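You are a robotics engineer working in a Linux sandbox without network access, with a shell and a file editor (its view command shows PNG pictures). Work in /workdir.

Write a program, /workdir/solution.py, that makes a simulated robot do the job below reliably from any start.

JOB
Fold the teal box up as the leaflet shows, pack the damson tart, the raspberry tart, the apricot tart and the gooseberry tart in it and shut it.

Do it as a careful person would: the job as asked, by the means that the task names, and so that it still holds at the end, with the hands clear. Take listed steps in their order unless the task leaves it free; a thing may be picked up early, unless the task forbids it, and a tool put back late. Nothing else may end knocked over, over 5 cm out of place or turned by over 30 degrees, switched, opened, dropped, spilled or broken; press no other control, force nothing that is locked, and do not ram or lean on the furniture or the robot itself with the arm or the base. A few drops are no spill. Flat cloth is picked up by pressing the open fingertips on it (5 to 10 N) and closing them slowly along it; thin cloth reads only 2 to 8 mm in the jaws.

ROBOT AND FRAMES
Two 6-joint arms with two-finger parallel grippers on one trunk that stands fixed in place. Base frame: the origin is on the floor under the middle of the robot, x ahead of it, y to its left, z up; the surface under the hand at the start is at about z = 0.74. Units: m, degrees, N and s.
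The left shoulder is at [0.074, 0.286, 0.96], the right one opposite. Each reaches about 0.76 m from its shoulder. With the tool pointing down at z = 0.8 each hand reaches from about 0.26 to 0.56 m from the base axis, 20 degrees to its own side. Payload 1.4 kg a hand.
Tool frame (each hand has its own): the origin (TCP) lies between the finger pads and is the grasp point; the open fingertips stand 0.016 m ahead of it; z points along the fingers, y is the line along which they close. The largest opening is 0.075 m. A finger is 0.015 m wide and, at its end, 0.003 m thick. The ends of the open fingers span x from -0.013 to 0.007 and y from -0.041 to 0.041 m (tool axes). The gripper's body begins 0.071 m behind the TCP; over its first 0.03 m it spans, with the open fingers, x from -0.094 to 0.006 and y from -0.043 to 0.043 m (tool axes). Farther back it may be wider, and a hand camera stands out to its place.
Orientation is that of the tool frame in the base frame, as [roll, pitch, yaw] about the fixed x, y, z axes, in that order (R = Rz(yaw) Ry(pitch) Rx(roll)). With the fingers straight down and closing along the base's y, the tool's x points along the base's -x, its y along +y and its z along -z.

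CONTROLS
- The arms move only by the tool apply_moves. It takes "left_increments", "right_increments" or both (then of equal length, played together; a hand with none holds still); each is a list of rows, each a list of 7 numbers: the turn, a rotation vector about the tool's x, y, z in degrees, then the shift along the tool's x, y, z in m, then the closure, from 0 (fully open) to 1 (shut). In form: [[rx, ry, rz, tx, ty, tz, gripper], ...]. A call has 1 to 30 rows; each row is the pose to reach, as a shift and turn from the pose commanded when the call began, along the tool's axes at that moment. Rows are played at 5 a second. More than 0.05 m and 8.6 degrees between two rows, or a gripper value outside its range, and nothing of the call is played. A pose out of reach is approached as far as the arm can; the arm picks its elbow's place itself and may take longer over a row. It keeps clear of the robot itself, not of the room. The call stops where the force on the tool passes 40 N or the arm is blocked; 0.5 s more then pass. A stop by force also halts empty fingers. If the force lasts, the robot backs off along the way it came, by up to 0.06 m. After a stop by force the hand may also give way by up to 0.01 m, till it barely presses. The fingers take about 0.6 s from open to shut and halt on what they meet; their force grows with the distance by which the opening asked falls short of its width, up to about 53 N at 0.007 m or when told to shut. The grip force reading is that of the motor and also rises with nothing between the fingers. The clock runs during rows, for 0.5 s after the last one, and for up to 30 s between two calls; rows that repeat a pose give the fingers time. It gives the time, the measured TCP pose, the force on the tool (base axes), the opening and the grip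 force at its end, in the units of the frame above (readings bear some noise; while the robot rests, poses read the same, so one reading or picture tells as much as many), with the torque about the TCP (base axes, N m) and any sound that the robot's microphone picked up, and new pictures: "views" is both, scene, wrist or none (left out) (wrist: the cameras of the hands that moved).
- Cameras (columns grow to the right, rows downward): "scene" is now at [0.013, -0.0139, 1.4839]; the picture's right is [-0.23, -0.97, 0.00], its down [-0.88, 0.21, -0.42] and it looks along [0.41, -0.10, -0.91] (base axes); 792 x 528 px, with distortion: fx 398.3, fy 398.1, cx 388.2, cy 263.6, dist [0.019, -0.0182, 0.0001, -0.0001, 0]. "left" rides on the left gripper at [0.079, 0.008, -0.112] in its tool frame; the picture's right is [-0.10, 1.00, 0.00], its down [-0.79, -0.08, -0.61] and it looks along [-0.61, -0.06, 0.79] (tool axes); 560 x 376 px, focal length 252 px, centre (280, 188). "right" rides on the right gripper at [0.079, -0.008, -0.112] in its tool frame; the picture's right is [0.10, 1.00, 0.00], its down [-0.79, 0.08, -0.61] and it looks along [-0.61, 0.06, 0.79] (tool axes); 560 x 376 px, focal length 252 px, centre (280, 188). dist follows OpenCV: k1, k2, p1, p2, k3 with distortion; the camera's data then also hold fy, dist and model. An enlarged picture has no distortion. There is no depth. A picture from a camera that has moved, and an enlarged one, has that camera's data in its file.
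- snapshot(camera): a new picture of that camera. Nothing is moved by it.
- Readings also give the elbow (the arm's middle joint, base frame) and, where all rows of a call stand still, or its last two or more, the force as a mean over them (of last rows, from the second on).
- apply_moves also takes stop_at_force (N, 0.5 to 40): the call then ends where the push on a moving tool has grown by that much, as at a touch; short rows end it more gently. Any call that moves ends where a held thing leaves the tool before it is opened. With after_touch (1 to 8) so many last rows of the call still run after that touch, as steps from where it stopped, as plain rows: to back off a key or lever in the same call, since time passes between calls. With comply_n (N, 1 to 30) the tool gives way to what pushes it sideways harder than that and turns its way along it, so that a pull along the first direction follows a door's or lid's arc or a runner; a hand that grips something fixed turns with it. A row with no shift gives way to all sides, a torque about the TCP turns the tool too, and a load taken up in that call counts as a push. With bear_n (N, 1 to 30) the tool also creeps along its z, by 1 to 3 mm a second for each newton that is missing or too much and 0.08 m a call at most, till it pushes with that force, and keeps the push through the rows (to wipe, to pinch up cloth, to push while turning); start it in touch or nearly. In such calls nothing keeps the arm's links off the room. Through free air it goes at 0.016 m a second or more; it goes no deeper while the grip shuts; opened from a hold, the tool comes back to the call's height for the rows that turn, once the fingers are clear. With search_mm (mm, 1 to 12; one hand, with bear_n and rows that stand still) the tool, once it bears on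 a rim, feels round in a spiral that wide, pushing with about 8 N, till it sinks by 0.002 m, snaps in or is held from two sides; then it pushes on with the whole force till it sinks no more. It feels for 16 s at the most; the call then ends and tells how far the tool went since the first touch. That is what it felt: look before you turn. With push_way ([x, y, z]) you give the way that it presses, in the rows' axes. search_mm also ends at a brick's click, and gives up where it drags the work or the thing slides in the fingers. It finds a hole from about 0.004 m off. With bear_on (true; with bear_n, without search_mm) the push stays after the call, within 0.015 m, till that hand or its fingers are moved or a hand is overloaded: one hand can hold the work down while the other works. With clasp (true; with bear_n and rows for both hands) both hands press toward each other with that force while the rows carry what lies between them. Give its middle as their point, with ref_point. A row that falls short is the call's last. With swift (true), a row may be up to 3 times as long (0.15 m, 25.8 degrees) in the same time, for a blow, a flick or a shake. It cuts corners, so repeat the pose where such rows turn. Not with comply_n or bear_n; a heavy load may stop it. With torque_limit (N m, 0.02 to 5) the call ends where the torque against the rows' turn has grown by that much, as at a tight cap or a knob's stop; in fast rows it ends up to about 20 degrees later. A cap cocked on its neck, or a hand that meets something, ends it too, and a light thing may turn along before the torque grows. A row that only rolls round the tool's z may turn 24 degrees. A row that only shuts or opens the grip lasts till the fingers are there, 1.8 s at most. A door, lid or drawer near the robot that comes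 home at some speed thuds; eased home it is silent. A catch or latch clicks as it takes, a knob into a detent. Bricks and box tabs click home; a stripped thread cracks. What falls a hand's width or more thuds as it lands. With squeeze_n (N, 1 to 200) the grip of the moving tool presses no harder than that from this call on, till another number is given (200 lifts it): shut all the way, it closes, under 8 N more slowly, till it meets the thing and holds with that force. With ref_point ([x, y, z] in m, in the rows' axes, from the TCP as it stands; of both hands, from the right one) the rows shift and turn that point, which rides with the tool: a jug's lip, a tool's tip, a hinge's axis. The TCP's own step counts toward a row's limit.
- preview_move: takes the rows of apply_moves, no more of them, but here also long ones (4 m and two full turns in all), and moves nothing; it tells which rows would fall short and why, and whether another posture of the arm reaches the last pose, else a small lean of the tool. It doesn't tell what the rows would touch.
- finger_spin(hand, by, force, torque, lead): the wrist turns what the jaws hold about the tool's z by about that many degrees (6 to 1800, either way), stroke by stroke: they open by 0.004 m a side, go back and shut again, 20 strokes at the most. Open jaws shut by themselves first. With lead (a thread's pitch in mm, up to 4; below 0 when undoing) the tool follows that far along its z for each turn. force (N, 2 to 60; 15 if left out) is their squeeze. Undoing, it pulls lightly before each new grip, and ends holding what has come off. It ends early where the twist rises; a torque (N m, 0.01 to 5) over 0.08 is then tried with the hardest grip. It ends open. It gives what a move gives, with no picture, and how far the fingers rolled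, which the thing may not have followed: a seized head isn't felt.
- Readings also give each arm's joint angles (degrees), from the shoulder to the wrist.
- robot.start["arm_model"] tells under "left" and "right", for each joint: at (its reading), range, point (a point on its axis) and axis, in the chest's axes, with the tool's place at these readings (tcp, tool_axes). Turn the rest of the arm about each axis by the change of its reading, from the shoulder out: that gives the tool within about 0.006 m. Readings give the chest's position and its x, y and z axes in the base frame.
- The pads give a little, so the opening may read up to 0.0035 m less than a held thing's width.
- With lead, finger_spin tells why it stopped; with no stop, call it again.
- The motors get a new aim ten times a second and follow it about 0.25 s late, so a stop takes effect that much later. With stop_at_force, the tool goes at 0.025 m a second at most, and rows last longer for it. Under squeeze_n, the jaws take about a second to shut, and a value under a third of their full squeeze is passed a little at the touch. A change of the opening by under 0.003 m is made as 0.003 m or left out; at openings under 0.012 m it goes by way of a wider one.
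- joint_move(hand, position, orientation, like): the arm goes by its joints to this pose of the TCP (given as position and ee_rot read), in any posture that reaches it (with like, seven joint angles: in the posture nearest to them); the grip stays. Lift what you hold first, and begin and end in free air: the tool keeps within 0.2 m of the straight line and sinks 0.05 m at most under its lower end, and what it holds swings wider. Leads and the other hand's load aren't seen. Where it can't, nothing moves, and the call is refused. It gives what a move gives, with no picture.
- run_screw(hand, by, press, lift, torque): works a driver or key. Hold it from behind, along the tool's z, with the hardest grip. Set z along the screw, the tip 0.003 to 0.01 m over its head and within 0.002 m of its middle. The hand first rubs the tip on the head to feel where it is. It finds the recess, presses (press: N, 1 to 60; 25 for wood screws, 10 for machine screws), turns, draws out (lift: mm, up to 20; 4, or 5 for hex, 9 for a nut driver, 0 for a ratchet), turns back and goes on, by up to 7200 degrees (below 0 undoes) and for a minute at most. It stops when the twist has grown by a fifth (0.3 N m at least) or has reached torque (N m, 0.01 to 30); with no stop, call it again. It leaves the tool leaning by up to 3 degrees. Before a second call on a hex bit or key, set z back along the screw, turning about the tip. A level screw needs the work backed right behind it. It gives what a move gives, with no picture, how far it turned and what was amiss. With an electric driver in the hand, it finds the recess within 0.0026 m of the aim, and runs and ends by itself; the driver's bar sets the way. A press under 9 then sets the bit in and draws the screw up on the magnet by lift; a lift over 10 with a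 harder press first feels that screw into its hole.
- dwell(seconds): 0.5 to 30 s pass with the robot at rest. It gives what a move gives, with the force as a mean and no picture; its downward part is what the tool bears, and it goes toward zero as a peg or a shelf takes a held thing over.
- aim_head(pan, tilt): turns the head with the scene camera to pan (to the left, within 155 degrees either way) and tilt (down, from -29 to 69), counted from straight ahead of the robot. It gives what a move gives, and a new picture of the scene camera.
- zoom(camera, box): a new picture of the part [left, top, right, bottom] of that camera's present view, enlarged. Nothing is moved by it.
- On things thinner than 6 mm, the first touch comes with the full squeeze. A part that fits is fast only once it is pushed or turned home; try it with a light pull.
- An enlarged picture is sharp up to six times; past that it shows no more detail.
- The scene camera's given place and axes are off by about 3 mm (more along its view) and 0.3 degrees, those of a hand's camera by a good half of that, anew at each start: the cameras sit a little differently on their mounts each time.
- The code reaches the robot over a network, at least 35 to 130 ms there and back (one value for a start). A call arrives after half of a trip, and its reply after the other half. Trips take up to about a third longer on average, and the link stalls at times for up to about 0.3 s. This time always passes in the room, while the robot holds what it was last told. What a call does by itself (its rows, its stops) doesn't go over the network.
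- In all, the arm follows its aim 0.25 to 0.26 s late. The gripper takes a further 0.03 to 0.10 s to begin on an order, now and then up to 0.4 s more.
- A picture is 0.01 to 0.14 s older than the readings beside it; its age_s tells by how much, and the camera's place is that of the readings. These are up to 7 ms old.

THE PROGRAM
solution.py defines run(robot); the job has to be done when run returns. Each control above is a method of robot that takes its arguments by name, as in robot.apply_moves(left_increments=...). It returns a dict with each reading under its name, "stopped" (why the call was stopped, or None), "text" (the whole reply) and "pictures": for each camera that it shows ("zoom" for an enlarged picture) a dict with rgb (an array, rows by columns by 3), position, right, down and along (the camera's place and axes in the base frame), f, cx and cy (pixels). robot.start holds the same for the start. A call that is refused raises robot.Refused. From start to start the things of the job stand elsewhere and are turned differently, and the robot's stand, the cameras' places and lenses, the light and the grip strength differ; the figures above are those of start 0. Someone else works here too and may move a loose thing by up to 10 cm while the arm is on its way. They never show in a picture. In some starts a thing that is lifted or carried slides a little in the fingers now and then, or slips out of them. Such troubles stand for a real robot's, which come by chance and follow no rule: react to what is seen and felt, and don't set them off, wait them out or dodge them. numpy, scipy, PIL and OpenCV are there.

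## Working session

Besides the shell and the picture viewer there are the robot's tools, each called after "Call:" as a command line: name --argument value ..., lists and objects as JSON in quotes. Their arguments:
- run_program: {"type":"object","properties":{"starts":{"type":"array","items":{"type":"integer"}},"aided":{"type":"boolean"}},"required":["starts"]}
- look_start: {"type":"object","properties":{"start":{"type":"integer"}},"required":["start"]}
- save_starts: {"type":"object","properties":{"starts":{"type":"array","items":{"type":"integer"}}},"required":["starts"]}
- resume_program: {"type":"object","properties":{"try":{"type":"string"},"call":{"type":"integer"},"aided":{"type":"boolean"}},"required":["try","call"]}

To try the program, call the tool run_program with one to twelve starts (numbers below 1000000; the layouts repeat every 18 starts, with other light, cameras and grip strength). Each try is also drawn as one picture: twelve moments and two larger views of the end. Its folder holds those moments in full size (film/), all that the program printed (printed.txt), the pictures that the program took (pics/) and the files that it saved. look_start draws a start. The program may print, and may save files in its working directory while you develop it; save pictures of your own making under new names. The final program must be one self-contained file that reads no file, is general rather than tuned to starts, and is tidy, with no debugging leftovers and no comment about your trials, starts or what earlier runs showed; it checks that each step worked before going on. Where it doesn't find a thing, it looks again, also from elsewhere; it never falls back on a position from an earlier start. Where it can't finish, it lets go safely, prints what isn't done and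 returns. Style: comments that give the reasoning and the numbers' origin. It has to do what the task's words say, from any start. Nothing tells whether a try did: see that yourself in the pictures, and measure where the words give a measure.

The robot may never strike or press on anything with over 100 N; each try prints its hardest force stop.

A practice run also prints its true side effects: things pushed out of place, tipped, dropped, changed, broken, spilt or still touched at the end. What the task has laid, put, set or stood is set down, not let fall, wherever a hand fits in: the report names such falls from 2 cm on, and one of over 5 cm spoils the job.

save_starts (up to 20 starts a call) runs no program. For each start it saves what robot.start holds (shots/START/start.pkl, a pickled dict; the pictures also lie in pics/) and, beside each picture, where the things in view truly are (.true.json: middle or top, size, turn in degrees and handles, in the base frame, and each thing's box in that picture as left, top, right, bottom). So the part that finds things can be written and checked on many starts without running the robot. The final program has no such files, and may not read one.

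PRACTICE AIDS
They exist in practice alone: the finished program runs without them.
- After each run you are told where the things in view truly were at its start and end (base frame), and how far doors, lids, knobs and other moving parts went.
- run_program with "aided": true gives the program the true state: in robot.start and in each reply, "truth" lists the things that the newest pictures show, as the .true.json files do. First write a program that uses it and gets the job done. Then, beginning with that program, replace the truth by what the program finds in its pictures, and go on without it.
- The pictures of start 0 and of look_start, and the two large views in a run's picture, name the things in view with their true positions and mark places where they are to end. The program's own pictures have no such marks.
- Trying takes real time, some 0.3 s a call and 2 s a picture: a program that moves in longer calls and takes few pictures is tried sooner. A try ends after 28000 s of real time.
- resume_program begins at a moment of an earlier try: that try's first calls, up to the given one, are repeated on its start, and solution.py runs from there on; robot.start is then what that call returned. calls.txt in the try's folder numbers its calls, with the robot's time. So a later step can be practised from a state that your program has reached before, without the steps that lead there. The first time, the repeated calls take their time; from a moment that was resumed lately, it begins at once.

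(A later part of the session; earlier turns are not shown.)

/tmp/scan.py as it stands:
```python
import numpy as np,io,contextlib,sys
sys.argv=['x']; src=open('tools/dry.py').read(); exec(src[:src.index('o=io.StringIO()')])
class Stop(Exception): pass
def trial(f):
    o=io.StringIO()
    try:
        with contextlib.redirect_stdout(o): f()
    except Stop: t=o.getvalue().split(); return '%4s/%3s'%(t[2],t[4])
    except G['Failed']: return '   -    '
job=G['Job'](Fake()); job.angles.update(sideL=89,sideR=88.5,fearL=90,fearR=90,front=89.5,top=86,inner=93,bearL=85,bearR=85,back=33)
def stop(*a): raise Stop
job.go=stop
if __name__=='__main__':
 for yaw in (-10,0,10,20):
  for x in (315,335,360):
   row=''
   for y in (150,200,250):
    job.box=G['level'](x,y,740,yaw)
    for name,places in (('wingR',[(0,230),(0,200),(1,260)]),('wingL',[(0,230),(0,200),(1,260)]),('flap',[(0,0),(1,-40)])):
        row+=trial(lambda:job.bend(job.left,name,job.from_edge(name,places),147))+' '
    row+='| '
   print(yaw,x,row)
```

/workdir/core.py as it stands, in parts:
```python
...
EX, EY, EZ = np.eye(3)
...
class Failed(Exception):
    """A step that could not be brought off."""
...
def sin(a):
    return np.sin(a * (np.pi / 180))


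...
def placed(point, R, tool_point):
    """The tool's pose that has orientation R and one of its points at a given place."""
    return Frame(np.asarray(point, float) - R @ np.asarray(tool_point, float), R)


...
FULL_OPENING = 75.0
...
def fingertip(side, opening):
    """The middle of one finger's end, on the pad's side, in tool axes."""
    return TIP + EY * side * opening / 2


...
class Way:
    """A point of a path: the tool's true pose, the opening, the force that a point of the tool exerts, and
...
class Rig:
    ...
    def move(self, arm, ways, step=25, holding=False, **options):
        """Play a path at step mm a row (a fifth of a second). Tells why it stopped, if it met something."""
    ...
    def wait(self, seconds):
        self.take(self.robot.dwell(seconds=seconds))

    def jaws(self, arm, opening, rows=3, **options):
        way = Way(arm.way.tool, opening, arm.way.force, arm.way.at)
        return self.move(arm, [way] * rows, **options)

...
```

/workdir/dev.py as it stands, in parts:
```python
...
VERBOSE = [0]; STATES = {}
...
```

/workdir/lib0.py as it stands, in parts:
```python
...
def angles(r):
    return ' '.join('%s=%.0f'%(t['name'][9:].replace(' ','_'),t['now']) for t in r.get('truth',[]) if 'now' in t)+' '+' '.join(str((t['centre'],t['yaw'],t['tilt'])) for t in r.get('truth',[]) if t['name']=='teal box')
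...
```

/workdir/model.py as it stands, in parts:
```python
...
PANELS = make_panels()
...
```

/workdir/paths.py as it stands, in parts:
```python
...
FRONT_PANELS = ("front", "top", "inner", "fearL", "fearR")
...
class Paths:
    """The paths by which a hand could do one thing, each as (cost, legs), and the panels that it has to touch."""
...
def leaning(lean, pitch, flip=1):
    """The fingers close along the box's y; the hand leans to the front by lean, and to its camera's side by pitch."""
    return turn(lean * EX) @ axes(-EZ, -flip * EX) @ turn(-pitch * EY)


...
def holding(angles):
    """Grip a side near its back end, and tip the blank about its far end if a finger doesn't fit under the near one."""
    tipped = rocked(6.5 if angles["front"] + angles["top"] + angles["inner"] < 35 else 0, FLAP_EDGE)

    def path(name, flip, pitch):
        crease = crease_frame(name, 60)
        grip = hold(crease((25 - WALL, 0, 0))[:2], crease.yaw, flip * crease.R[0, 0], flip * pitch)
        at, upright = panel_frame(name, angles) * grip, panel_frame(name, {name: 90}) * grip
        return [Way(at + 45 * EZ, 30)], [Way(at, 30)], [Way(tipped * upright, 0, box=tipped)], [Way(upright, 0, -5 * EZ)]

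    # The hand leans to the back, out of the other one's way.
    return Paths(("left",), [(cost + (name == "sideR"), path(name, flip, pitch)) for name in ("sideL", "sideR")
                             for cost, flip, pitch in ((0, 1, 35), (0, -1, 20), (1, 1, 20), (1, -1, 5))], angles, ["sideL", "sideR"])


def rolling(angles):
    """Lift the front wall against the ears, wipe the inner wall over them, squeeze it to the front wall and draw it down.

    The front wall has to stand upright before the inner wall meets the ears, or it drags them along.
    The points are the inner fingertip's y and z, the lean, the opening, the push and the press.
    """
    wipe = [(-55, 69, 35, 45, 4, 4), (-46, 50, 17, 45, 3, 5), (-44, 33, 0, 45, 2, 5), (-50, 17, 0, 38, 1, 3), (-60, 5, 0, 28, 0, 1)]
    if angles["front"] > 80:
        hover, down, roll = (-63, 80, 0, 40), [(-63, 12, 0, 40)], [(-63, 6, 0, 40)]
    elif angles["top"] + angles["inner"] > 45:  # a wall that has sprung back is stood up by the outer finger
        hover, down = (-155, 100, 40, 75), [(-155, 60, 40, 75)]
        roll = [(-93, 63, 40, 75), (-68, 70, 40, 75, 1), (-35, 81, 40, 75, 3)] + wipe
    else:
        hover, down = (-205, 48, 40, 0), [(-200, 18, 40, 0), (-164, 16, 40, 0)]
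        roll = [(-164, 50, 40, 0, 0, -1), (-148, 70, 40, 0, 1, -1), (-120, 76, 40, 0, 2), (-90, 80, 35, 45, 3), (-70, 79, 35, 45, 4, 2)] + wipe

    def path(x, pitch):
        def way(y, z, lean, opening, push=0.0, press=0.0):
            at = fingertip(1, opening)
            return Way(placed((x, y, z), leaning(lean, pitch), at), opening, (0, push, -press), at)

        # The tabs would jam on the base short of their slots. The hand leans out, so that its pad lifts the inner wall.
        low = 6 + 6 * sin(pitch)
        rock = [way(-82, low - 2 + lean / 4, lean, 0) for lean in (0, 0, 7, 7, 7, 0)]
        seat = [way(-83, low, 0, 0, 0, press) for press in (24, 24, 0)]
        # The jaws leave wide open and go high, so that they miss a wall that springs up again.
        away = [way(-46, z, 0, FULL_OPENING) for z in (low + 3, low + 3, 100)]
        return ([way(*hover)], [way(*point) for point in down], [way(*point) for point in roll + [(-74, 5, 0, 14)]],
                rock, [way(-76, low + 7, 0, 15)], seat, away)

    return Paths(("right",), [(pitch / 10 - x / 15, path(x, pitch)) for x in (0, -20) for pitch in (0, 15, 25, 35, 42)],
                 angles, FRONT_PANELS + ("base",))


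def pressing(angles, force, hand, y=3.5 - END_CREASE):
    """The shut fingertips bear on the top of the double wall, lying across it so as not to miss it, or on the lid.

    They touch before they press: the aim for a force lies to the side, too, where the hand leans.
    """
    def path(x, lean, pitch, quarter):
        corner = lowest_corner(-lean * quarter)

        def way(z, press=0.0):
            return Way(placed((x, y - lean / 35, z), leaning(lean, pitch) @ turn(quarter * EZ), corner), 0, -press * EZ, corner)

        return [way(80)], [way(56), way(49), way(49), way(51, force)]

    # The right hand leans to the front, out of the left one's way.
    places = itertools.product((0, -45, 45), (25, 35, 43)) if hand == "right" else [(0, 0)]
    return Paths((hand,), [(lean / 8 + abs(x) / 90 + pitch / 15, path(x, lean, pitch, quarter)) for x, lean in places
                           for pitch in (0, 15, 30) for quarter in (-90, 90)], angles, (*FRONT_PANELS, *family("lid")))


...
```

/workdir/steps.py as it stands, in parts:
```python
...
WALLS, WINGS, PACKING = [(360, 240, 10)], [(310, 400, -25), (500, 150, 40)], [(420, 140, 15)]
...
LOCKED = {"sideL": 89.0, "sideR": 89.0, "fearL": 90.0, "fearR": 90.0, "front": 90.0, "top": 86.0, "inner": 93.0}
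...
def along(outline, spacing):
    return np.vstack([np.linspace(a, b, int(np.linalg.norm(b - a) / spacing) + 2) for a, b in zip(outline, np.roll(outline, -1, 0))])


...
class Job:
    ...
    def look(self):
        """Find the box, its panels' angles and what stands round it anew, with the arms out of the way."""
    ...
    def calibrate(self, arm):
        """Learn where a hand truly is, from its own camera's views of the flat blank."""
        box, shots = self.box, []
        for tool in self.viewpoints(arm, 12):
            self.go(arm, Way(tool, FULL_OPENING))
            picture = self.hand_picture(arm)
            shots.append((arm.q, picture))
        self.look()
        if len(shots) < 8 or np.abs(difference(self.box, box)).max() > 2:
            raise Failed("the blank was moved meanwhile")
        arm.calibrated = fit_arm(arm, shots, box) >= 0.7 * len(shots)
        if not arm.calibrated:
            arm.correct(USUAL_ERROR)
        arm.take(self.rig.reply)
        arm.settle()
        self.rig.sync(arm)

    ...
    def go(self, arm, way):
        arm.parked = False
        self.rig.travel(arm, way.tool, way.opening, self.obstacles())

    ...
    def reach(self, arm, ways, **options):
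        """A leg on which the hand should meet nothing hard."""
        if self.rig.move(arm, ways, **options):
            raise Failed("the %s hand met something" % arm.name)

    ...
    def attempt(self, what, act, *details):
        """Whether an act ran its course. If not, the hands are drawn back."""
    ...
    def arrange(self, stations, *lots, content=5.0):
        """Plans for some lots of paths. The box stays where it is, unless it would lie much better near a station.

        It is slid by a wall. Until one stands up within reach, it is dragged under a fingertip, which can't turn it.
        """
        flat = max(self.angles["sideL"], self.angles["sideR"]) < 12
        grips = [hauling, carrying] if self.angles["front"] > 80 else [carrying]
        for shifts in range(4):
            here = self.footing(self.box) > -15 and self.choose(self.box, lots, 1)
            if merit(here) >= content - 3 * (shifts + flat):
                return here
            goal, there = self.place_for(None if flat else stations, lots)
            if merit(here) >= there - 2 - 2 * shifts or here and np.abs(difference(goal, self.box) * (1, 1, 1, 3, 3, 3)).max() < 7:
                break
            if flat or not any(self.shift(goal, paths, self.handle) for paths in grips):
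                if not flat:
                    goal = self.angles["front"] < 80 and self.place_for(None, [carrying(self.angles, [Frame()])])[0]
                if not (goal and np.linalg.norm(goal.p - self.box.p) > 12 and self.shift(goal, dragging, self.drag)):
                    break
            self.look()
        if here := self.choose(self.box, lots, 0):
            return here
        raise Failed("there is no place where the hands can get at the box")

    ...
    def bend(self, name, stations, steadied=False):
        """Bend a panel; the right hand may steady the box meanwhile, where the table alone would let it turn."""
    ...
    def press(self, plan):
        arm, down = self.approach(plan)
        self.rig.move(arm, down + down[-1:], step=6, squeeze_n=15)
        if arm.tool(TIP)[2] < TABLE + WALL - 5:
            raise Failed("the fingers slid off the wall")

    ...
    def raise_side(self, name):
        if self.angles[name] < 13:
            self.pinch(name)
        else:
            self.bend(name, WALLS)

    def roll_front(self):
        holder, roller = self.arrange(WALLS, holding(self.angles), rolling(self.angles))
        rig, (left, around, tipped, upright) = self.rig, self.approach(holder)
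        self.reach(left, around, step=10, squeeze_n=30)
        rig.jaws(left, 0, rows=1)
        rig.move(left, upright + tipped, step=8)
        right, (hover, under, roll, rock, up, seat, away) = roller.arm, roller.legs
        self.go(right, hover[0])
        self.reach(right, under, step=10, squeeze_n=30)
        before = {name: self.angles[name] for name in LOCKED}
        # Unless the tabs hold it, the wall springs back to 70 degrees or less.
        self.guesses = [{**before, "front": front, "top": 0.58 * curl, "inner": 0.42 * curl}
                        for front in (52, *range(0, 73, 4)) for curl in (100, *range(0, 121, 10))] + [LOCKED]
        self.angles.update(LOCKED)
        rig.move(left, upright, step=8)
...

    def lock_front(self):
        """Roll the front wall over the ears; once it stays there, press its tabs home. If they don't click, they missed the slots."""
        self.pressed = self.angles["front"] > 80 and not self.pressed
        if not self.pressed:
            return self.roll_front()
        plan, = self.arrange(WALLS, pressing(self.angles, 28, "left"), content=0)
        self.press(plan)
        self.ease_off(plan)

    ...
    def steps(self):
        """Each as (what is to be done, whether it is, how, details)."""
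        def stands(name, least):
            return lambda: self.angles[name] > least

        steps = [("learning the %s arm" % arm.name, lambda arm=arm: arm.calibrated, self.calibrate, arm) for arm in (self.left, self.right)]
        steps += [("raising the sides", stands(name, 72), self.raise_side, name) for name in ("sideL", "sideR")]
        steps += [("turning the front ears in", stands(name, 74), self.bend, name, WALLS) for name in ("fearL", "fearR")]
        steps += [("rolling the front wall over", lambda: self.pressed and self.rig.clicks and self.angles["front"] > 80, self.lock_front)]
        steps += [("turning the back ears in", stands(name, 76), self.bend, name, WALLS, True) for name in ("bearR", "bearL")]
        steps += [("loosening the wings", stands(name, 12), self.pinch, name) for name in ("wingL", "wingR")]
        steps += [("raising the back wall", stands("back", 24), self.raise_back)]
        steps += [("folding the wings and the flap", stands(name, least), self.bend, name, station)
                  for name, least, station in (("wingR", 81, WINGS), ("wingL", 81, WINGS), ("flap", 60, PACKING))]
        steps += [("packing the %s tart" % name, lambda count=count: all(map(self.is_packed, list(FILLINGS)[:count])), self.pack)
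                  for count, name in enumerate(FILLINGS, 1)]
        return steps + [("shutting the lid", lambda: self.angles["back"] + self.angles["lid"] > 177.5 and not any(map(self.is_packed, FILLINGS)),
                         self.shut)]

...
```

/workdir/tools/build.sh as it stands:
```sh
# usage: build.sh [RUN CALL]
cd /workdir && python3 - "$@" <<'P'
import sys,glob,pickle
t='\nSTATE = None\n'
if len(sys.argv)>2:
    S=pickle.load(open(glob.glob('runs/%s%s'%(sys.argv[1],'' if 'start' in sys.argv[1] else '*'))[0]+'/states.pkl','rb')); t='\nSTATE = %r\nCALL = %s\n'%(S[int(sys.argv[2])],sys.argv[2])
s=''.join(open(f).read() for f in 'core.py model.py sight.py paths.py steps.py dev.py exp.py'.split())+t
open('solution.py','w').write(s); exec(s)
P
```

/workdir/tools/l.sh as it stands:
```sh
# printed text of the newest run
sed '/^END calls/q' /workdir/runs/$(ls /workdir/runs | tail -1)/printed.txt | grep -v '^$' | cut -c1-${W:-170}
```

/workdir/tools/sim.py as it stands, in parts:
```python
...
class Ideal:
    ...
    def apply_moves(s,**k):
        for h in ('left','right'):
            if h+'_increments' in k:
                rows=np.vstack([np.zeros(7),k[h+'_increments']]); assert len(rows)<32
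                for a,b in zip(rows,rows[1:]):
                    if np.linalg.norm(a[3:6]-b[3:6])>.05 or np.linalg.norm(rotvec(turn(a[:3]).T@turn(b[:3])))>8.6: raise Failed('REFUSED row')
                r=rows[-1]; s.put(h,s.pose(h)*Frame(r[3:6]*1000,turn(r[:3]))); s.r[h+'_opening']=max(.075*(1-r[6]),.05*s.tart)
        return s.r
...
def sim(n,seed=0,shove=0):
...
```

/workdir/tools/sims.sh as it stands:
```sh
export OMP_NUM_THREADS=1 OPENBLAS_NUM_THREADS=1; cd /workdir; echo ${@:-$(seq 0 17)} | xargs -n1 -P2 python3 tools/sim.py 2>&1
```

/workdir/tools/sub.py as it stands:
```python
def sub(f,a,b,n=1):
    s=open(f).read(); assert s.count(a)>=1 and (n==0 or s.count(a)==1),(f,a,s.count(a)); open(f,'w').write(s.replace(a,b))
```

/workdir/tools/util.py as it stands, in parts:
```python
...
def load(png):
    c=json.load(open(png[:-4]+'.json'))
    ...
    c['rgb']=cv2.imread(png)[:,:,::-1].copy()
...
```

```bash
cd /workdir && grep -v '^    roll' runs/108_start109/printed.txt | sed '/^END calls/q' | grep -v '^$' | tr '\n' ' ' | cut -c1-1800; echo; ls runs/108_start109 runs/108_start109/pics | head -12; cat tools/env.py | head -50
```

```text
#11 s98 (473 158 -12) == learning the left arm #52 s98 (473 158 -12) #55 s98 (473 158 -12) == learning the right arm #97 s98 (473 158 -12) #100 s98 (473 158 -12) == sideL   pinch l8 #114 s96 (478 158 -12) sideL=16   bend l8 #130 s98 (482 159 -12) sideL=42   ->(360 240 10) #145 s98 (369 240 10)   bend l7 #161 s96 (367 240 10) sideL=78 == sideR   pinch l8 #173 s97 (359 239 10) sideR=14   ->(340 200 30) #188 s89 (340 201 30)   bend l4    STOP #196 row 4 (left hand): the held thing left the tool o0.0/75.0 g39.3/0.0 raising the sides: the left hand lost its hold #205 s89! (304 184 28) sideR=18   bend l6 #221 s86! (299 178 28) sideR=23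 fearR=4 bearR=5(1)   bend l6 #235 s88 (301 176 28) sideR=50   bend l7 #251 s88 (303 177 28) sideR=79 fearR=-0 bearR=0 == fearL   ->(360 240 10) NO   ~>(410 180 28) #262 s90 (346 178 30) sideR=66   ->(360 240 10) #277 s97 (359 239 10)   bend l8 #293 s95 (355 243 13) fearL=85 == fearR   ->(330 280 10) #308 s96 (328 280 10)   bend l3 #324 s97 (332 285 7) fearR=85 == rolling the front wall over   ->(360 220 10)     handle:l at [-87.3   0.6  23.1] e [-0.6  0.6 -0.7] F [-1. -0.  0.] o8.7 g0       handle:l at [-86.5   1.4  23.4] e [ 0.2  1.4 -0.4] F [-3.  1.  5.] o2.2 g31 sideL=80      handle:l at [-86.3   1.   23.7] e [-0.8  1.  -0.4] F [-3.  1.  2.] o2.2 g31       handle:l at [-64.7 -71.1  22.9] e [-0.   1.2 -1.2] F [-2.  4.  2.] o2.2 g31       handle:l at [-64.7 -71.7  23. ] e [-0.   0.7 -1. ] F [-1.  2.  1.] o2.2 g32       handle:l at [-64.6 -71.6  23.1] e [ 0.1  0.8 -0.9] F [-0. -0.  1.] o42.2 g0 sideL=78      handle:l at [-72.5 -72.6  61. ] e [-0.9  0.2 -2.4] F [ 1.  1. -2.] o42.2 g0   #339 s94 (359 221 10)   roll_front l8 r6    STOP #360 row 1 (right hand): force 43 N  o2.2/39.1 g31.2/11.5    STOP #361 row 6 (right hand): force 53 N  o2.2/33.5 

runs/108_start109:
calls.txt
film
film.png
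pics
printed.txt
solution.py
states.pkl

runs/108_start109/pics:
000_left.json
000_left.png
JOB=1
exec(open('/workdir/tools/scan.py').read())
import json,glob
def rich(v):
    if isinstance(v, tuple) and v[0] == 'F': return Frame(v[1], turn(v[2]))
    if isinstance(v, tuple) and v[0] == 'A': return np.array(v[1])
    if isinstance(v, dict): return {k: rich(x) for k, x in v.items()}
    return [rich(x) for x in v] if isinstance(v, list) else v
R.Refused=Failed
def env(n):
    job=Job(R()); T={t['name']:t for t in json.load(open('/workdir/shots/%d/pics/000_scene.true.json'%n))['things']}
    job.box=L(*LAYOUTS[n]); job.tarts={k:vec(*T[k+' tart']['centre'])*1000-9*EZ for k in FILLINGS}
    c=np.mean(list(job.tarts.values()),0); job.boards=[L(*c[:2],T['damson tart']['yaw'])([(-82,-92,0),(82,-92,0),(82,92,0),(-82,92,0)])]
    job.edge={10:132,12:224}.get(n,job.box(card_points({}))[:,0].min()-30); job.known=False
    for f in glob.glob('/workdir/runs/*/states.pkl'):
        if int(f.split('start')[1].split('/')[0])%18==n:
            S=rich(list(pickle.load(open(f,'rb')).values())[0])['job']; job.edge,job.signs=S['table'][0][0] if 'table' in S else S['edge'],S['signs']; job.known=True; break
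    job.table=[vec(job.edge,-470,740),vec(760,740,740)]; job.take_stock(); return job
def why(lot,box,job=None,n=6):
    rg=job.rig if job else rig; things=job.things if job else NONE; out=[]
    for cost,tools,legs in lot.paths:
      for arm in (rg.left,rg.right):
        if arm.name not in lot.hands: continue
        W=[w.on(box) for w in sum(legs,[])]; m=[float(arm.margin(w)) for w in W]; i=int(np.argmin(m))
        if m[i]<-80: out.append((-90,cost,arm.name,'reach',i)); continue
        c=[rg.clearance(arm,w.tool,w.opening,things) for w in W]; f=[cdist(arm.bulk_at(w.tool)[1],w.box(lot.card)).min()-FOREARM_RADIUS for w in W]
        out.append((round(min(m[i],min(c),min(f)),1),round(cost,1),arm.name,'joint',round(m[i],1),i,arm.joints(W[i]).round(),'clear',round(min(c),1),int(np.argmin(c)),'fore',round(min(f),1)))
    for o in sorted(out,key=lambda o:-o[0])[:n]: print(*o)
```

```bash
cd /workdir && cat tools/sub.py && python3 - <<'E'
exec(open('tools/sub.py').read())
s=open('paths.py').read()
a=s.index('def rolling(angles):'); b=s.index('def pressing(')
s=s[:a]+'''def rolling(angles):
    """Lift the front wall against the ears, wipe the inner wall over them, squeeze it to the front wall and stroke it down.

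    The front wall has to stand upright before the inner wall meets the ears, or it drags them along. The wipe keeps
    37 mm from the creases: nearer, it jams on the ears; past the wall's edge, it bends only one crease of the two,
    and the tabs stay too high. The points are the inner fingertip's y and z, the lean, the opening, the push and the press.
    """
    def path(x, pitch):
        def way(y, z, lean, opening, push=0.0, press=0.0):
            at = fingertip(1, opening)
            return Way(placed((x, y, z), leaning(lean, pitch), at), opening, (0, push, -press), at)

        low = 6 + 6 * sin(pitch)  # the fingertip's lowest corner is then 3 mm over the base
        wipe = [(-55, 69, 35, 45, 4, 4), (-46, 50, 17, 45, 3, 5), (-49, low + 29, 0, 42, 1, 5), (-55, low + 18, 0, 35, 0, 4),
                (-63, low + 9, 0, 26, -0.5, 3)]
        if angles["front"] > 80:
            hover, down, roll = (-63, 80, 0, 40), [(-63, 30, 0, 40)], wipe[-1:]
        elif angles["top"] + angles["inner"] > 45:  # a wall that has sprung back is stood up by the outer finger
            hover, down = (-155, 100, 40, 75), [(-155, 60, 40, 75)]
            roll = [(-93, 70, 40, 75), (-72, 72, 40, 66, 1), (-58, 72, 40, 52, 3)] + wipe
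        else:
            hover, down = (-205, 48, 40, 0), [(-200, 18, 40, 0), (-164, 16, 40, 0)]
            roll = [(-164, 50, 40, 0, 0, -1), (-148, 70, 40, 0, 1, -1), (-120, 76, 40, 0, 2), (-90, 80, 35, 45, 3),
                    (-70, 79, 35, 45, 4, 2)] + wipe
        # The tabs would jam on the base short of their slots. The hand leans out, so that its pad lifts the inner wall.
        rock = [way(-82, low - 2 + lean / 4, lean, 0) for lean in (0, 0, 7, 7, 7, 0)]
        # The jaws leave wide open and go high, so that they miss a wall that springs up again.
        away = [way(-46, z, 0, FULL_OPENING) for z in (low + 3, low + 3, 100)]
        return ([way(*hover)], [way(*point) for point in down], [way(*point) for point in roll],
                [way(-63, 5, 0, 26, 0, 1), way(-74, 5, 0, 14)], rock, [way(-76, low + 11, 0, 15), way(-83, low + 2, 0, 0)], away)

    return Paths(("right",), [(pitch / 10 - x / 15, path(x, pitch)) for x in (0, -20) for pitch in (0, 15, 25, 35, 42)],
                 angles, FRONT_PANELS + ("base",))


'''+s[b:]
open('paths.py','w').write(s)
sub('paths.py','''    # The hand leans to the back, out of the other one's way.
    return Paths(("left",), [(cost + (name == "sideR"), path(name, flip, pitch)) for name in ("sideL", "sideR")
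''','''    # The hand leans to the back, out of the other one's way. It had best take the near side, unless the far one sags.
    best = "sideR" if angles["sideR"] < angles["sideL"] - 7 else "sideL"
    return Paths(("left",), [(cost + 2 * (name != best), path(name, flip, pitch)) for name in ("sideL", "sideR")
''')
s=open('steps.py').read()
a=s.index('        right, (hover, under, roll, rock'); b=s.index('    def lock_front')
s=s[:a]+'''        right, (hover, under, roll, close, rock, stroke, away) = roller.arm, roller.legs
        self.go(right, hover[0])
        self.reach(right, under, step=10, squeeze_n=30)
        before = {name: self.angles[name] for name in LOCKED}
        # Unless the tabs hold it, the wall springs back to 70 degrees or less.
        self.guesses = [{**before, "front": front, "top": curl / 2, "inner": curl / 2}
                        for front in (52, *range(0, 73, 4)) for curl in (110, *range(0, 131, 10))] + [LOCKED]
        self.angles.update(LOCKED)
        rig.move(left, upright, step=8)
        for way in roll:
            self.reach(right, [way], step=10)
        rig.wait(8)  # the set that the first crease takes here is what sinks the tabs
        for way in close:
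            rig.move(right, [way], step=10)
        for squeeze in (40, 53, 53):
            rig.move(right, rock, step=10, squeeze_n=squeeze)
            if right.opening < 11.5:  # the finished wall is 9.6 mm thick
                self.stroke_down(right, *stroke)
                break
        rig.jaws(right, right.opening + 7)
        rig.move(right, away)
        rig.move(left, [Way(upright[0].tool, 0)])
        rig.jaws(left, 30)
        rig.move(left, [Way(upright[0].tool + 45 * EZ)])

    def stroke_down(self, arm, high, low):
        """Under a light squeeze the pads slide down the front wall, and take the inner one along until its tabs click."""
        clicks = self.rig.clicks
        for _ in range(2):
            self.rig.jaws(arm, high.opening)
            self.rig.move(arm, [high] * 2, step=8)
            self.rig.jaws(arm, 0, squeeze_n=10)
            friction = min(2 * 0.6 * arm.grip, 26)
            self.rig.move(arm, [Way(low.tool, 0, -friction * EZ, low.at)] * 3 + [low], step=10)
            if self.rig.clicks > clicks:
                break

'''+s[b:]
open('steps.py','w').write(s)
sub('steps.py','''    def roll_front(self):
''','''    def turn_front_ear(self, name):
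        """A side that has been knocked back is raised anew first: with its ear turned in, it can't be."""
        side = PANELS[name][0]
        if self.angles[side] < 71 and self.angles[name] < 20:
            self.raise_side(side)
        else:
            self.bend(name, WALLS)

    def roll_front(self):
''')
sub('steps.py','stands(name, 74), self.bend, name, WALLS)','stands(name, 74), self.turn_front_ear, name)')
sub('steps.py','''                    break
            self.look()
        if here''','''                    break
            self.look()
            if any(abs(self.angles[name] - shape[name]) > 7 for name in PANELS):
                raise Failed("the box has changed its shape on the way")
        if here''')
sub('steps.py','''        flat = max(self.angles["sideL"], self.angles["sideR"]) < 12
''','''        shape, flat = dict(self.angles), max(self.angles["sideL"], self.angles["sideR"]) < 12
''')
E
cat > exp.py <<'E'
def main(job):
    job.look(); VERBOSE[0] = 1; job.attempt('roll', job.roll_front); VERBOSE[0] = 0; job.look()
E
sh tools/build.sh 108_start116 364
```

```text
def sub(f,a,b,n=1):
    s=open(f).read(); assert s.count(a)>=1 and (n==0 or s.count(a)==1),(f,a,s.count(a)); open(f,'w').write(s.replace(a,b))
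```

Call:
resume_program --try "108_start116" --call 364 --aided true

```text
start 116: the program ran to its end; ended at 967 s after 47 calls; force stops 0; side effects: none; picture: runs/114_start116/film.png
truly, at the start (base frame, m): teal box middle [0.388, 0.035, 0.741], turned -2.0 degrees; damson tart middle [0.526, -0.325, 0.761], turned -32.0 degrees; teal box inside top [0.388, 0.037, 0.743], turned -2.0 degrees; raspberry tart middle [0.598, -0.369, 0.761], turned -9.0 degrees; apricot tart middle [0.574, -0.248, 0.761], turned 14.0 degrees; gooseberry tart middle [0.645, -0.293, 0.761], turned 37.0 degrees; teal box left side middle [0.282, 0.039, 0.741], turned to 0.0 degrees (shut 90.0, open 0.0); teal box left back ear middle [0.286, 0.149, 0.741], turned to 0.0 degrees (shut 90.0, open 0.0); teal box left front ear middle [0.278, -0.074, 0.741], turned to -0.0 degrees (shut 90.0, open 0.0); teal box back wall middle [0.391, 0.146, 0.741], turned to -0.0 degrees (shut 90.0, open 0.0); teal box front wall middle [0.384, -0.076, 0.741], turned to -0.0 degrees (shut 90.0, open 0.0); teal box wall top middle [0.383, -0.103, 0.741], turned to -0.0 degrees (shut 90.0, open 0.0); teal box left lid wing middle [0.3, 0.258, 0.741], turned to 0.0 degrees (shut 90.0, open 0.0); teal box inner wall middle [0.382, -0.13, 0.741], turned to 0.0 degrees (shut 90.0, open 0.0); teal box right side middle [0.493, 0.031, 0.741], turned to 0.0 degrees (shut 90.0, open 0.0); teal box lid middle [0.395, 0.251, 0.741], turned to 0.0 degrees (shut 90.0, open 0.0)
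truly, at the end (base frame, m): teal box middle [0.365, 0.238, 0.742], turned 3.0 degrees; damson tart middle [0.526, -0.325, 0.761], turned -32.0 degrees; teal box inside top [0.365, 0.239, 0.743], turned 3.0 degrees; raspberry tart middle [0.598, -0.369, 0.761], turned -9.0 degrees; apricot tart middle [0.574, -0.248, 0.761], turned 14.0 degrees; gooseberry tart middle [0.645, -0.293, 0.761], turned 37.0 degrees; teal box left lid wing middle [0.256, 0.451, 0.742], turned to 0.3 degrees (shut 90.0, open 0.0); teal box lid flap middle [0.346, 0.554, 0.742], turned to 0.0 degrees (shut 90.0, open 0.0); teal box lid middle [0.352, 0.454, 0.741], turned to 0.0 degrees (shut 90.0, open 0.0); teal box left back ear middle [0.272, 0.343, 0.765], turned to -0.1 degrees (shut 90.0, open 0.0); teal box right lid wing middle [0.447, 0.463, 0.742], turned to 0.4 degrees (shut 90.0, open 0.0); teal box back wall middle [0.358, 0.348, 0.742], turned to -0.0 degrees (shut 90.0, open 0.0)
truly, parts that move: teal box left side turns from 90 (shut) to 0 (open) degrees: 0 at the start, 0 to 91.9 on the way, 77.8 at the end; teal box left back ear turns from 90 (shut) to 0 (open) degrees: 0 at the start, -0.1 to 0 on the way, -0.1 at the end; teal box left front ear turns from 90 (shut) to 0 (open) degrees: -0 at the start, -0 to 106.1 on the way, 87.8 at the end; teal box back wall turns from 90 (shut) to 0 (open) degrees: -0 at the start, -0.9 to 1.8 on the way, -0 at the end; teal box front wall turns from 90 (shut) to 0 (open) degrees: -0 at the start, -0 to 91.1 on the way, 52 at the end; teal box wall top turns from 90 (shut) to 0 (open) degrees: -0 at the start, -0 to 89.6 on the way, 28.6 at the end; teal box left lid wing turns from 90 (shut) to 0 (open) degrees: 0 at the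 start, 0 to 0.3 on the way, 0.3 at the end; teal box inner wall turns from 90 (shut) to 0 (open) degrees: 0 at the start, 0 to 120.1 on the way, 71.2 at the end






























































































































































































































































































































































































































































































































































































































































































































































































































































































































































































































































































































































































































































































































































































































































































































































































































































































































































































































































































































































































































































































































































































































































































































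
































































































































































































































#411 s97 (364 240 4) top=51 inner=50
```

```bash
cd /workdir && sh tools/l.sh | grep -v ':l at' | sed 's/roll_front://; s/ e \[[^]]*\]//'
```

```text
#370 s97 (366 241 4) front=52 top=58 inner=41 sideR=80 fearR=86 sideL=78 fearL=89
  roll_front l8 r4
    r at [  -0.6 -155.2   59.9] F [-1.  0.  3.] o75.0 g0 top=29 
    r at [  1.1 -92.4  71. ] F [-5. -5.  2.] o75.0 g0 sideR=79 
    r at [ -0.3 -68.6  75.4] F [-2. -4. -1.] o66.5 g0  
    r at [ -3.3 -55.3  75. ] F [-2. -5.  0.] o51.7 g1 front=77 top=28 fearL=89 
    r at [ -7.9 -55.8  63. ] F [-1. -4.  2.] o44.9 g1 front=79 
    r at [ -7.1 -42.   48.6] F [ -6. -10.   8.] o44.9 g1 front=91 inner=71 sideR=82 fearL=97 
    r at [ -5.7 -46.6  32.5] F [ -6. -10.   3.] o41.8 g1 front=85 top=37 inner=90 sideR=86 fearL=89 
    r at [ -3.7 -53.5  23.7] F [-1.  1.  3.] o35.2 g0 front=88 top=45 inner=96 
    r at [ -1.9 -61.4  16.5] F [1. 5. 1.] o25.7 g1 front=89 top=49 inner=106 
    r at [ -0.2 -60.6   5.7] F [-4. -6.  2.] o25.7 g1 top=51 
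    r at [  0.3 -72.1   4.2] F [ 1.  2. -0.] o13.1 g1 front=90 top=56 inner=118 
    r at [ -2.2 -85.3   6.1] F [-2. -6.  1.] o8.5 g31 top=60 inner=119 
    stroke_down:r at [ -2.  -82.9   7.1] F [-1. -3. -1.] o15.0 g2 top=57 inner=115 
    stroke_down:r at [ -1.4 -76.6  16.8] F [ 3.  5. -3.] o14.6 g1 back=1 sideL=92 
    stroke_down:r at [ -2.6 -78.1  17.4] F [-3. -4.  0.] o8.5 g33 top=59 inner=120 
    stroke_down:r at [ -0.4 -85.1  11.9] F [-6. -9.  0.] o8.3 g33 top=61 inner=119 
    stroke_down:r at [  0.3 -82.1  12.1] F [1. 1. 0.] o13.8 g1 top=58 inner=114 sideL=90 
    stroke_down:r at [ -1.  -75.9  17.6] F [ 3.  5. -3.] o13.6 g1 sideL=92 
    stroke_down:r at [ -1.4 -77.6  17.8] F [3. 6. 1.] o8.8 g14 top=60 inner=119 
    stroke_down:r at [ -2.6 -83.9   7.1] F [-0. -2.  1.] o9.0 g12 top=62 
    r at [ -1.5 -81.2   8.3] F [1. 3. 0.] o16.2 g2 top=57 inner=113 
    r at [ -0.4 -45.8  98.5] F [ 6.  9. -1.] o75.0 g0 front=52 top=29 inner=71 sideR=79 fearL=88 
#411 s97 (364 240 4) top=51 inner=50
END calls 411 real 137s
```

```bash
cd /workdir; sh tools/build.sh 108_start116 329
```

```text
(no output)
```

Call:
resume_program --try "108_start116" --call 329 --aided true

```text
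start 116: the program ran to its end; ended at 876 s after 47 calls; force stops 0; side effects: none; picture: runs/115_start116/film.png
truly, at the start (base frame, m): teal box middle [0.388, 0.035, 0.741], turned -2.0 degrees; damson tart middle [0.526, -0.325, 0.761], turned -32.0 degrees; teal box inside top [0.388, 0.037, 0.743], turned -2.0 degrees; raspberry tart middle [0.598, -0.369, 0.761], turned -9.0 degrees; apricot tart middle [0.574, -0.248, 0.761], turned 14.0 degrees; gooseberry tart middle [0.645, -0.293, 0.761], turned 37.0 degrees; teal box left side middle [0.282, 0.039, 0.741], turned to 0.0 degrees (shut 90.0, open 0.0); teal box left back ear middle [0.286, 0.149, 0.741], turned to 0.0 degrees (shut 90.0, open 0.0); teal box left front ear middle [0.278, -0.074, 0.741], turned to -0.0 degrees (shut 90.0, open 0.0); teal box back wall middle [0.391, 0.146, 0.741], turned to -0.0 degrees (shut 90.0, open 0.0); teal box front wall middle [0.384, -0.076, 0.741], turned to -0.0 degrees (shut 90.0, open 0.0); teal box wall top middle [0.383, -0.103, 0.741], turned to -0.0 degrees (shut 90.0, open 0.0); teal box left lid wing middle [0.3, 0.258, 0.741], turned to 0.0 degrees (shut 90.0, open 0.0); teal box inner wall middle [0.382, -0.13, 0.741], turned to 0.0 degrees (shut 90.0, open 0.0); teal box right side middle [0.493, 0.031, 0.741], turned to 0.0 degrees (shut 90.0, open 0.0); teal box lid middle [0.395, 0.251, 0.741], turned to 0.0 degrees (shut 90.0, open 0.0)
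truly, at the end (base frame, m): teal box middle [0.364, 0.239, 0.742], turned 3.0 degrees; damson tart middle [0.526, -0.325, 0.761], turned -32.0 degrees; teal box inside top [0.364, 0.241, 0.743], turned 3.0 degrees; raspberry tart middle [0.598, -0.369, 0.761], turned -9.0 degrees; apricot tart middle [0.574, -0.248, 0.761], turned 14.0 degrees; gooseberry tart middle [0.645, -0.293, 0.761], turned 37.0 degrees; teal box left lid wing middle [0.257, 0.453, 0.742], turned to 0.3 degrees (shut 90.0, open 0.0); teal box lid flap middle [0.348, 0.556, 0.742], turned to 0.0 degrees (shut 90.0, open 0.0); teal box lid middle [0.353, 0.455, 0.741], turned to 0.0 degrees (shut 90.0, open 0.0); teal box left back ear middle [0.277, 0.345, 0.765], turned to -0.1 degrees (shut 90.0, open 0.0); teal box right lid wing middle [0.448, 0.463, 0.742], turned to 0.4 degrees (shut 90.0, open 0.0); teal box back wall middle [0.358, 0.35, 0.741], turned to -0.0 degrees (shut 90.0, open 0.0)
truly, parts that move: teal box left side turns from 90 (shut) to 0 (open) degrees: 0 at the start, 0 to 91.8 on the way, 90 at the end; teal box left back ear turns from 90 (shut) to 0 (open) degrees: 0 at the start, -0.1 to 0 on the way, -0.1 at the end; teal box left front ear turns from 90 (shut) to 0 (open) degrees: -0 at the start, -0 to 106.1 on the way, 89.6 at the end; teal box back wall turns from 90 (shut) to 0 (open) degrees: -0 at the start, -0.4 to 1.8 on the way, -0 at the end; teal box front wall turns from 90 (shut) to 0 (open) degrees: -0 at the start, -0 to 91.1 on the way, 89.6 at the end; teal box wall top turns from 90 (shut) to 0 (open) degrees: -0 at the start, -0 to 89.6 on the way, 75.3 at the end; teal box left lid wing turns from 90 (shut) to 0 (open) degrees: 0 at the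 start, 0 to 0.3 on the way, 0.3 at the end; teal box inner wall turns from 90 (shut) to 0 (open) degrees: 0 at the start, 0 to 111.5 on the way, 103.6 at the end





























































































































































































































































































































































































































































































































































































































































































































































































































































































































































































































































































































































































































































































































































































































































































































































































































































































































































































































































































































































































































































































































































































































































































































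








































































































































































































































#376 s97 (364 241 3) front=90
```

```bash
cd /workdir && sh tools/l.sh | grep -v ':l at' | sed 's/roll_front://; s/ e \[[^]]*\]//'
```

```text
#335 s98 (364 242 4) front=53 top=63 inner=46 sideR=80 fearR=87 sideL=78 fearL=89
  roll_front l8 r4
    r at [  -0.5 -154.7   60.2] F [-1.  1.  4.] o75.0 g0 top=44 
    r at [ -0.1 -93.1  71.2] F [-4. -4.  4.] o75.0 g0 sideR=79 
    r at [ -0.7 -69.2  75.2] F [-4. -4.  3.] o66.1 g0  
    r at [ -2.8 -55.6  74.2] F [-2. -5.  1.] o51.7 g1 front=77 top=39 inner=58 fearR=96 fearL=89 
    r at [ -7.6 -55.9  63.1] F [-0. -4. -2.] o44.9 g0 front=78 fearR=95 
    r at [ -7.4 -43.2  48.8] F [-5. -8.  6.] o44.9 g0 front=91 sideR=83 fearR=111 fearL=96 
    r at [ -6.3 -48.9  32.6] F [3. 6. 1.] o41.8 g1 front=83 top=53 inner=76 sideR=88 fearR=89 fearL=89 
    r at [ -4.  -53.7  24.3] F [-1.  0.  3.] o35.2 g0 front=87 top=56 inner=84 sideR=86 
    r at [ -2.  -62.7  14.6] F [1. 3. 2.] o25.8 g0 front=88 top=64 inner=92 
    r at [ -0.4 -62.2   6.3] F [-1. -0.  3.] o25.8 g1 top=66 
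    r at [  0.2 -73.3   4.7] F [-5. -9.  1.] o13.8 g3 top=70 inner=104 
    r at [ -2.1 -85.4   5.7] F [-3. -7.  0.] o8.7 g33 top=68 inner=112 
    stroke_down:r at [ -2.  -83.2   6.3] F [-2. -3.  0.] o15.0 g2 inner=105 
    stroke_down:r at [ -1.7 -76.   16.8] F [-0. -1. -4.] o15.0 g2 back=1 sideL=92 
    stroke_down:r at [ -2.3 -77.9  17.7] F [-3. -6. -0.] o8.8 g20 top=71 inner=109 
    stroke_down:r at [ -2.4 -84.1   7.5] F [ -5. -12.  -0.] o8.8 g20 top=75 inner=105 sideL=90 
    stroke_down:r at [ -1.  -83.1   9.9] F [ 0. -0. -0.] o15.0 g0  
    stroke_down:r at [ -0.  -75.4  18.8] F [-0. -1. -2.] o15.0 g0  
    stroke_down:r at [ -1.  -76.   18.7] F [3. 5. 1.] o9.4 g8 inner=106 
    stroke_down:r at [ -0.3 -83.2  11.4] F [ 1. -0. -0.] o9.4 g8 top=76 inner=104 
    r at [ -0.5 -83.2  11.2] F [1. 2. 0.] o16.3 g0  
    r at [  0.  -45.8  97.9] F [-1. -3. -2.] o75.0 g0  
#376 s97 (364 241 3) front=90
END calls 376 real 124s
```

```bash
cd /workdir; python3 - <<'E'
exec(open('tools/sub.py').read())
sub('tools/sim.py',"s.r[h+'_opening']=max(.075*(1-r[6]),.05*s.tart)","s.r[h+'_opening']=max(.075*(1-r[6]),.05*s.tart); s.r[h+'_gripper_force']=1.0")
E
(ulimit -v 1800000; timeout 560 sh tools/sims.sh 0 1 3 6 7 8 10 12 16 17 | cut -c1-420)
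```

```text
1  18s |sideL ~(424 170 -14) l8 l5 >(363 239 10) l5 |sideR l8 >(338 199 35) l5 l7 |fearL >(360 239 10) l8 |fearR >(361 239 5) l6 |front l8,r4 l8 |bearR r6,l6 |bearL r6,l8 |wingL l8 |wingR l8 |back l3 |wingR >(318 401 -19) l3 |wingL >(331 401 -35) l4 |flap >(421 141 14) l6 |damso r0 |raspb r2 |apric r2 |goose r2 |lid r8,l8
0  37s |sideL l8 >(400 261 15) l5 l6 |sideR >(360 241 10) l8 >(339 259 40) l4 l5 |fearL >(359 242 11) l8 |fearR >(348 240 5) l4 |front l7,r6 l8 |bearR r6,l6 |bearL r6,l6 |wingL l7 |wingR l8 |back l6 |wingR >(312 401 -1) >(310 401 1) l3 |wingL >(310 402 -25) l6 |flap >(420 138 14) l6 |damso r2 |raspb r2 |apric r2 |goose r2 |lid r7,l8
6  18s |sideL l7 NO ~(395 220 -36) l6 >(360 240 10) l6 |sideR l8 >(339 200 30) l4 l7 |fearL >(360 241 10) l8 |fearR >(360 240 4) l6 |front l8,r6 l8 |bearR r6,l6 |bearL r6,l8 |wingL l7 |wingR l8 |back >(357 240 15) l5 |wingR >(310 399 -25) l3 |wingL l6 |flap >(418 139 16) l6 |damso r2 |raspb r2 |apric r2 |goose r2 |lid r8,l8
7  20s |sideL ~(423 169 -16) l8 l5 >(358 239 10) l6 |sideR l8 >(362 180 35) l4 l6 |fearL >(361 240 10) l8 |fearR >(360 261 5) l5 |front l8,r4 l8 |bearR r6,l6 |bearL r6,l8 |wingL l8 |wingR l8 |back l6 |wingR >(328 379 -5) l3 |wingL >(455 206 26) >(510 129 41) l4 |flap l7 |damso >(420 119 16) r2 |raspb r2 |apric r2 |goose r2 |lid r8,l8
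8  20s |sideL l8 >(401 240 15) l5 l5 |sideR l8 >(352 201 36) l3 l6 |fearL >(358 238 10) l8 |fearR >(359 240 4) l5 |front l8,r5 l8 |bearR r6,l6 |bearL r6,l8 |wingL l8 |wingR l8 |back l6 |wingR >(322 399 -20) l3 |wingL >(331 398 -35) l4 |flap >(422 141 15) l6 |damso r0 |raspb r0 |apric r0 |goose r0 |lid r8,l8
10  20s |sideL ~(371 326 18) l8 >(401 202 20) l6 l6 |sideR l7 >(340 201 30) l3 l6 |fearL >(361 238 10) l8 |fearR >(349 239 0) l6 |front >(361 219 10) l8,r6 l8 |bearR r6,l6 |bearL r6,l8 |wingL >(360 239 10) l7 |wingR l8 |back l4 |wingR >(299 398 -25) l3 |wingL l6 |flap >(419 138 16) l6 |damso r0 |raspb r1 |apric r1 |goose r1 |lid r7,l8
12  49s |sideL l8 l8 >(360 279 10) l6 |sideR l8 >(349 258 45) l6 l7 |fearL >(361 280 10) l8 |fearR l6 |front l8,r4 l8 |bearR r6,l6 |bearL r6,l8 |wingL l8 |wingR l8 |back l4 |wingR >(330 401 -25) l3 |wingL l3 |flap >(400 180 10) l6 |damso >(421 178 -1) r-4 |raspb r-2 |apric r2 |goose l6 |lid r8,l6
16  14s |sideL l8 >(400 240 20) l6 l6 |sideR l8 >(344 198 30) l4 l7 |fearL >(360 240 10) l8 |fearR >(362 240 5) l4 |front l8,r4 l8 |bearR r6,l6 |bearL r6,l8 |wingL l8 |wingR l8 |back >(359 243 14) l4 |wingR >(308 400 -25) l3 |wingL l6 |flap >(422 142 15) l6 |damso r0 |raspb r2 |apric r2 |goose r2 |lid r7,l8
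17  17s |sideL l8 l8 >(356 242 9) l5 |sideR l8 >(350 179 35) l3 l6 |fearL >(360 240 10) l8 |fearR >(361 239 5) l6 |front l8,r4 l8 |bearR r6,l6 |bearL r6,l8 |wingL l8 |wingR l8 |back l6 |wingR >(320 400 -30) l4 |wingL l4 |flap >(425 139 16) l6 |damso r2 |raspb r2 |apric r2 |goose r2 |lid r7,l8
folding the wings and the flap: there is no place where the hands can get at the box
folding the wings and the flap: there is no place where the hands can get at the box
folding the wings and the flap: there is no place where the hands can get at the box
folding the wings and the flap: there is no place where the hands can get at the box
folding the wings and the flap: there is no place where the hands can get at the box
folding the wings and the flap: there is no place where the hands can get at the box
folding the wings and the flap: there is no place where the hands can get at the box
folding the wings and the flap: there is no place where the hands can get at the box
folding the wings and the flap: there is no place where the hands can get at the box
folding the wings and the flap: there is no place where the hands can get at the box
folding the wings and the flap: there is no place where the hands can get at the box
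folding the wings and the flap: there is no place where the hands can get at the box
3  363s |sideL ~(437 296 -12) l8 l8 >(359 239 10) l5 |sideR l8 >(382 220 49) l6 l6 |fearL >(362 241 10) l8 |fearR >(361 241 5) l6 |front l8,r4 l8 |bearR r6,l6 |bearL r6,l8 |wingL l8 |wingR l8 |back l5 |wingR >(449 201 80) >(446 200 79) >(448 201 81) >(448 200 79) >(448 203 80) >(447 205 80) >(448 203 81) >(449 201 80) >(448 202 79) >(448 199 81) >(447 200 80) >(448 201 80) >(447 199 80) >(447 200 81) >(445 203 79) >(
```

```bash
cd /workdir && python3 - <<'E'
import pickle, numpy as np
np.set_printoptions(precision=1, suppress=True, linewidth=200)
E=pickle.load(open('tools/errors.pkl','rb'))
for k in sorted(E):
    if k[1]=='left': v=np.array(E[k]); print(k, v.shape, v if v.ndim==1 else v.mean(0), '' if v.ndim==1 else v.std(0)[:6])
rnd=np.random.default_rng(3); print(rnd.normal(0,.6,11)*np.array([1, 1, 1, 4, 3, 3, 15, 5, 4, 0.3, 0.3]))
E
cat tools/scan.py | head -40
```

```text
(0, 'left') (11,) [-0.2  0.1  0.1 -1.6  0.3 -1.6 -8.8 -6.7 -0.3  0.2 -1. ] 
(1, 'left') (11,) [ 0.8  0.8 -0.1  1.5  2.5 -3.6  5.  -5.1 -1.3 -0.1 -1.2] 
(2, 'left') (11,) [ 0.5  0.3  0.2  2.6  1.3  0.8  7.3 -2.1 -1.1 -0.2 -1. ] 
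(3, 'left') (11,) [ -0.8   0.3   0.   -0.3  -1.2  -0.7 -12.1  -2.9  -0.5   0.   -1. ] 
(4, 'left') (11,) [ -0.4  -0.    0.7  -2.7   0.8   1.8 -10.6  -7.4   1.1   0.   -1. ] 
(5, 'left') (11,) [-0.9  0.5 -0.1  2.7 -3.6  0.4 12.5  0.8 -1.9  0.1 -1. ] 
(6, 'left') (11,) [ 0.  -0.   1.1  6.   0.7 -0.  33.1 -7.1 -3.7 -0.2 -0.7] 
(7, 'left') (11,) [ 0.5  0.9 -0.6 -0.4  1.7  2.6 -7.4  3.2  0.1 -0.2 -1.2] 
(8, 'left') (11,) [-0.4  0.4  0.2  2.1 -0.4  1.2 16.7 -1.3 -1.2  0.2 -0.9] 
(9, 'left') (11,) [  0.4  -0.2  -0.4  -1.8   1.2   3.1 -14.6  -0.6  -1.1  -0.1  -0.4] 
(10, 'left') (11,) [ 0.3 -0.1  0.3 -0.4  0.4  3.9  1.1  0.2  0.  -0.2 -0.7] 
(11, 'left') (11,) [-0.2  0.3  0.5 -2.4 -1.  -1.7 -7.   0.5  0.6 -0.1 -1.1] 
(12, 'left') (11,) [-0.2  0.3  0.2 -1.8  0.6 -0.1 -9.9 -6.2  1.5  0.1 -1.1] 
(13, 'left') (11,) [ 0.1  0.3  0.2  0.8 -1.   1.7  7.9  1.  -2.1  0.  -1.1] 
(14, 'left') (11,) [-0.   0.4 -0.1  2.8 -0.3 -2.7 14.5  3.  -3.6  0.3 -1.1] 
(15, 'left') (11,) [ 0.4 -0.2  0.4 -2.   0.7 -3.3 -8.6 -6.2  1.3  0.1 -0.5] 
(16, 'left') (11,) [ 0.9 -0.1  0.3  5.4  1.4 -2.4 23.8 -2.3 -7.3  0.3 -0.9] 
(17, 'left') (11,) [ 0.5 -0.1 -0.2  1.2  1.6  4.1  6.4  0.9 -1.3 -0.2 -0.4] 
[  1.2  -1.5   0.3  -1.4  -0.8  -0.4 -18.2  -0.7  -2.1   0.6   0. ]
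import sys,time,pickle,os,numpy as np
exec(''.join(open('/workdir/'+f).read() for f in ('core.py','model.py','sight.py','paths.py')+(('steps.py',) if 'JOB' in globals() else ())))
np.set_printoptions(precision=1,suppress=True,linewidth=200)
def reply(qs):
    d={'clock':0,'stopped':None,'text':'','truth':[]}
    for h,q in qs.items():
        T=forward(1 if h=='left' else -1,np.array(q,float))[0]
        d.update({h+'_position':(T.p/1000).tolist(),h+'_ee_rot':Rotation.from_matrix(T.R).as_euler('xyz',degrees=True),h+'_opening':.075,h+'_force':[0,0,0],h+'_gripper_force':0,h+'_joint angles':np.insert(q,2,0)})
    return d
class R: start=reply({h:(-72,10,80,75,90,0) for h in('left','right')})
rig=Rig(R()); NONE=np.zeros((0,3))
L=lambda x,y,yaw:level(x,y,740,yaw)
FLAT={n:0. for n in PANELS}
SIDES=dict(FLAT,sideL=79,sideR=79); EARS=dict(SIDES,fearL=80,fearR=80)
TRAY=dict(FLAT,sideL=89,sideR=89,fearL=90,fearR=90,front=90,top=82,inner=97); BEARS=dict(TRAY,bearR=85,bearL=88)
UP=dict(BEARS,wingL=14.5,wingR=14.5,back=26,lid=0); READY=dict(UP,wingL=85,wingR=85,flap=85)
LAYOUTS=[(368,126,37),(476,154,-13),(435,58,6),(518,296,-12),(325,297,14),(426,81,-25),(347,221,-36),(488,114,-16),(388,35,-2),(341,189,35),(314,326,19),(344,268,-15),(434,338,-5),(408,82,13),(468,136,-23),(328,156,-5),(350,87,52),(463,248,17)]
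def show(b): return '  .  ' if b is None else '%s%4.1f'%(b.arm.name[0],b.merit)
def chart(ps,yaws,xs=range(500,279,-30),ys=range(400,-1,-50)):
    print('     '+' | '.join(('yaw %d'%a).ljust(3*len(ys)) for a in yaws))
    for x in xs:
        row=[]
        for a in yaws:
            c=''
            for y in ys:
                bs=[]
                for p in ps:
                    bs.append(next(p.plans(rig,L(x,y,a),NONE,1,bs[-1].arm.bulk_at(bs[-1].legs[-1][-1].tool) if bs and bs[-1].arm.name not in p.hands else None),None))
                    if bs[-1] is None: break
                c+='  .' if bs[-1] is None else '%s%2d'%('r' if bs[-1].arm.name=='right' and len(ps[-1].hands)>1 else ' ',min(b.merit for b in bs))
            row.append(c)
        print(x,' '+' | '.join(row))
```

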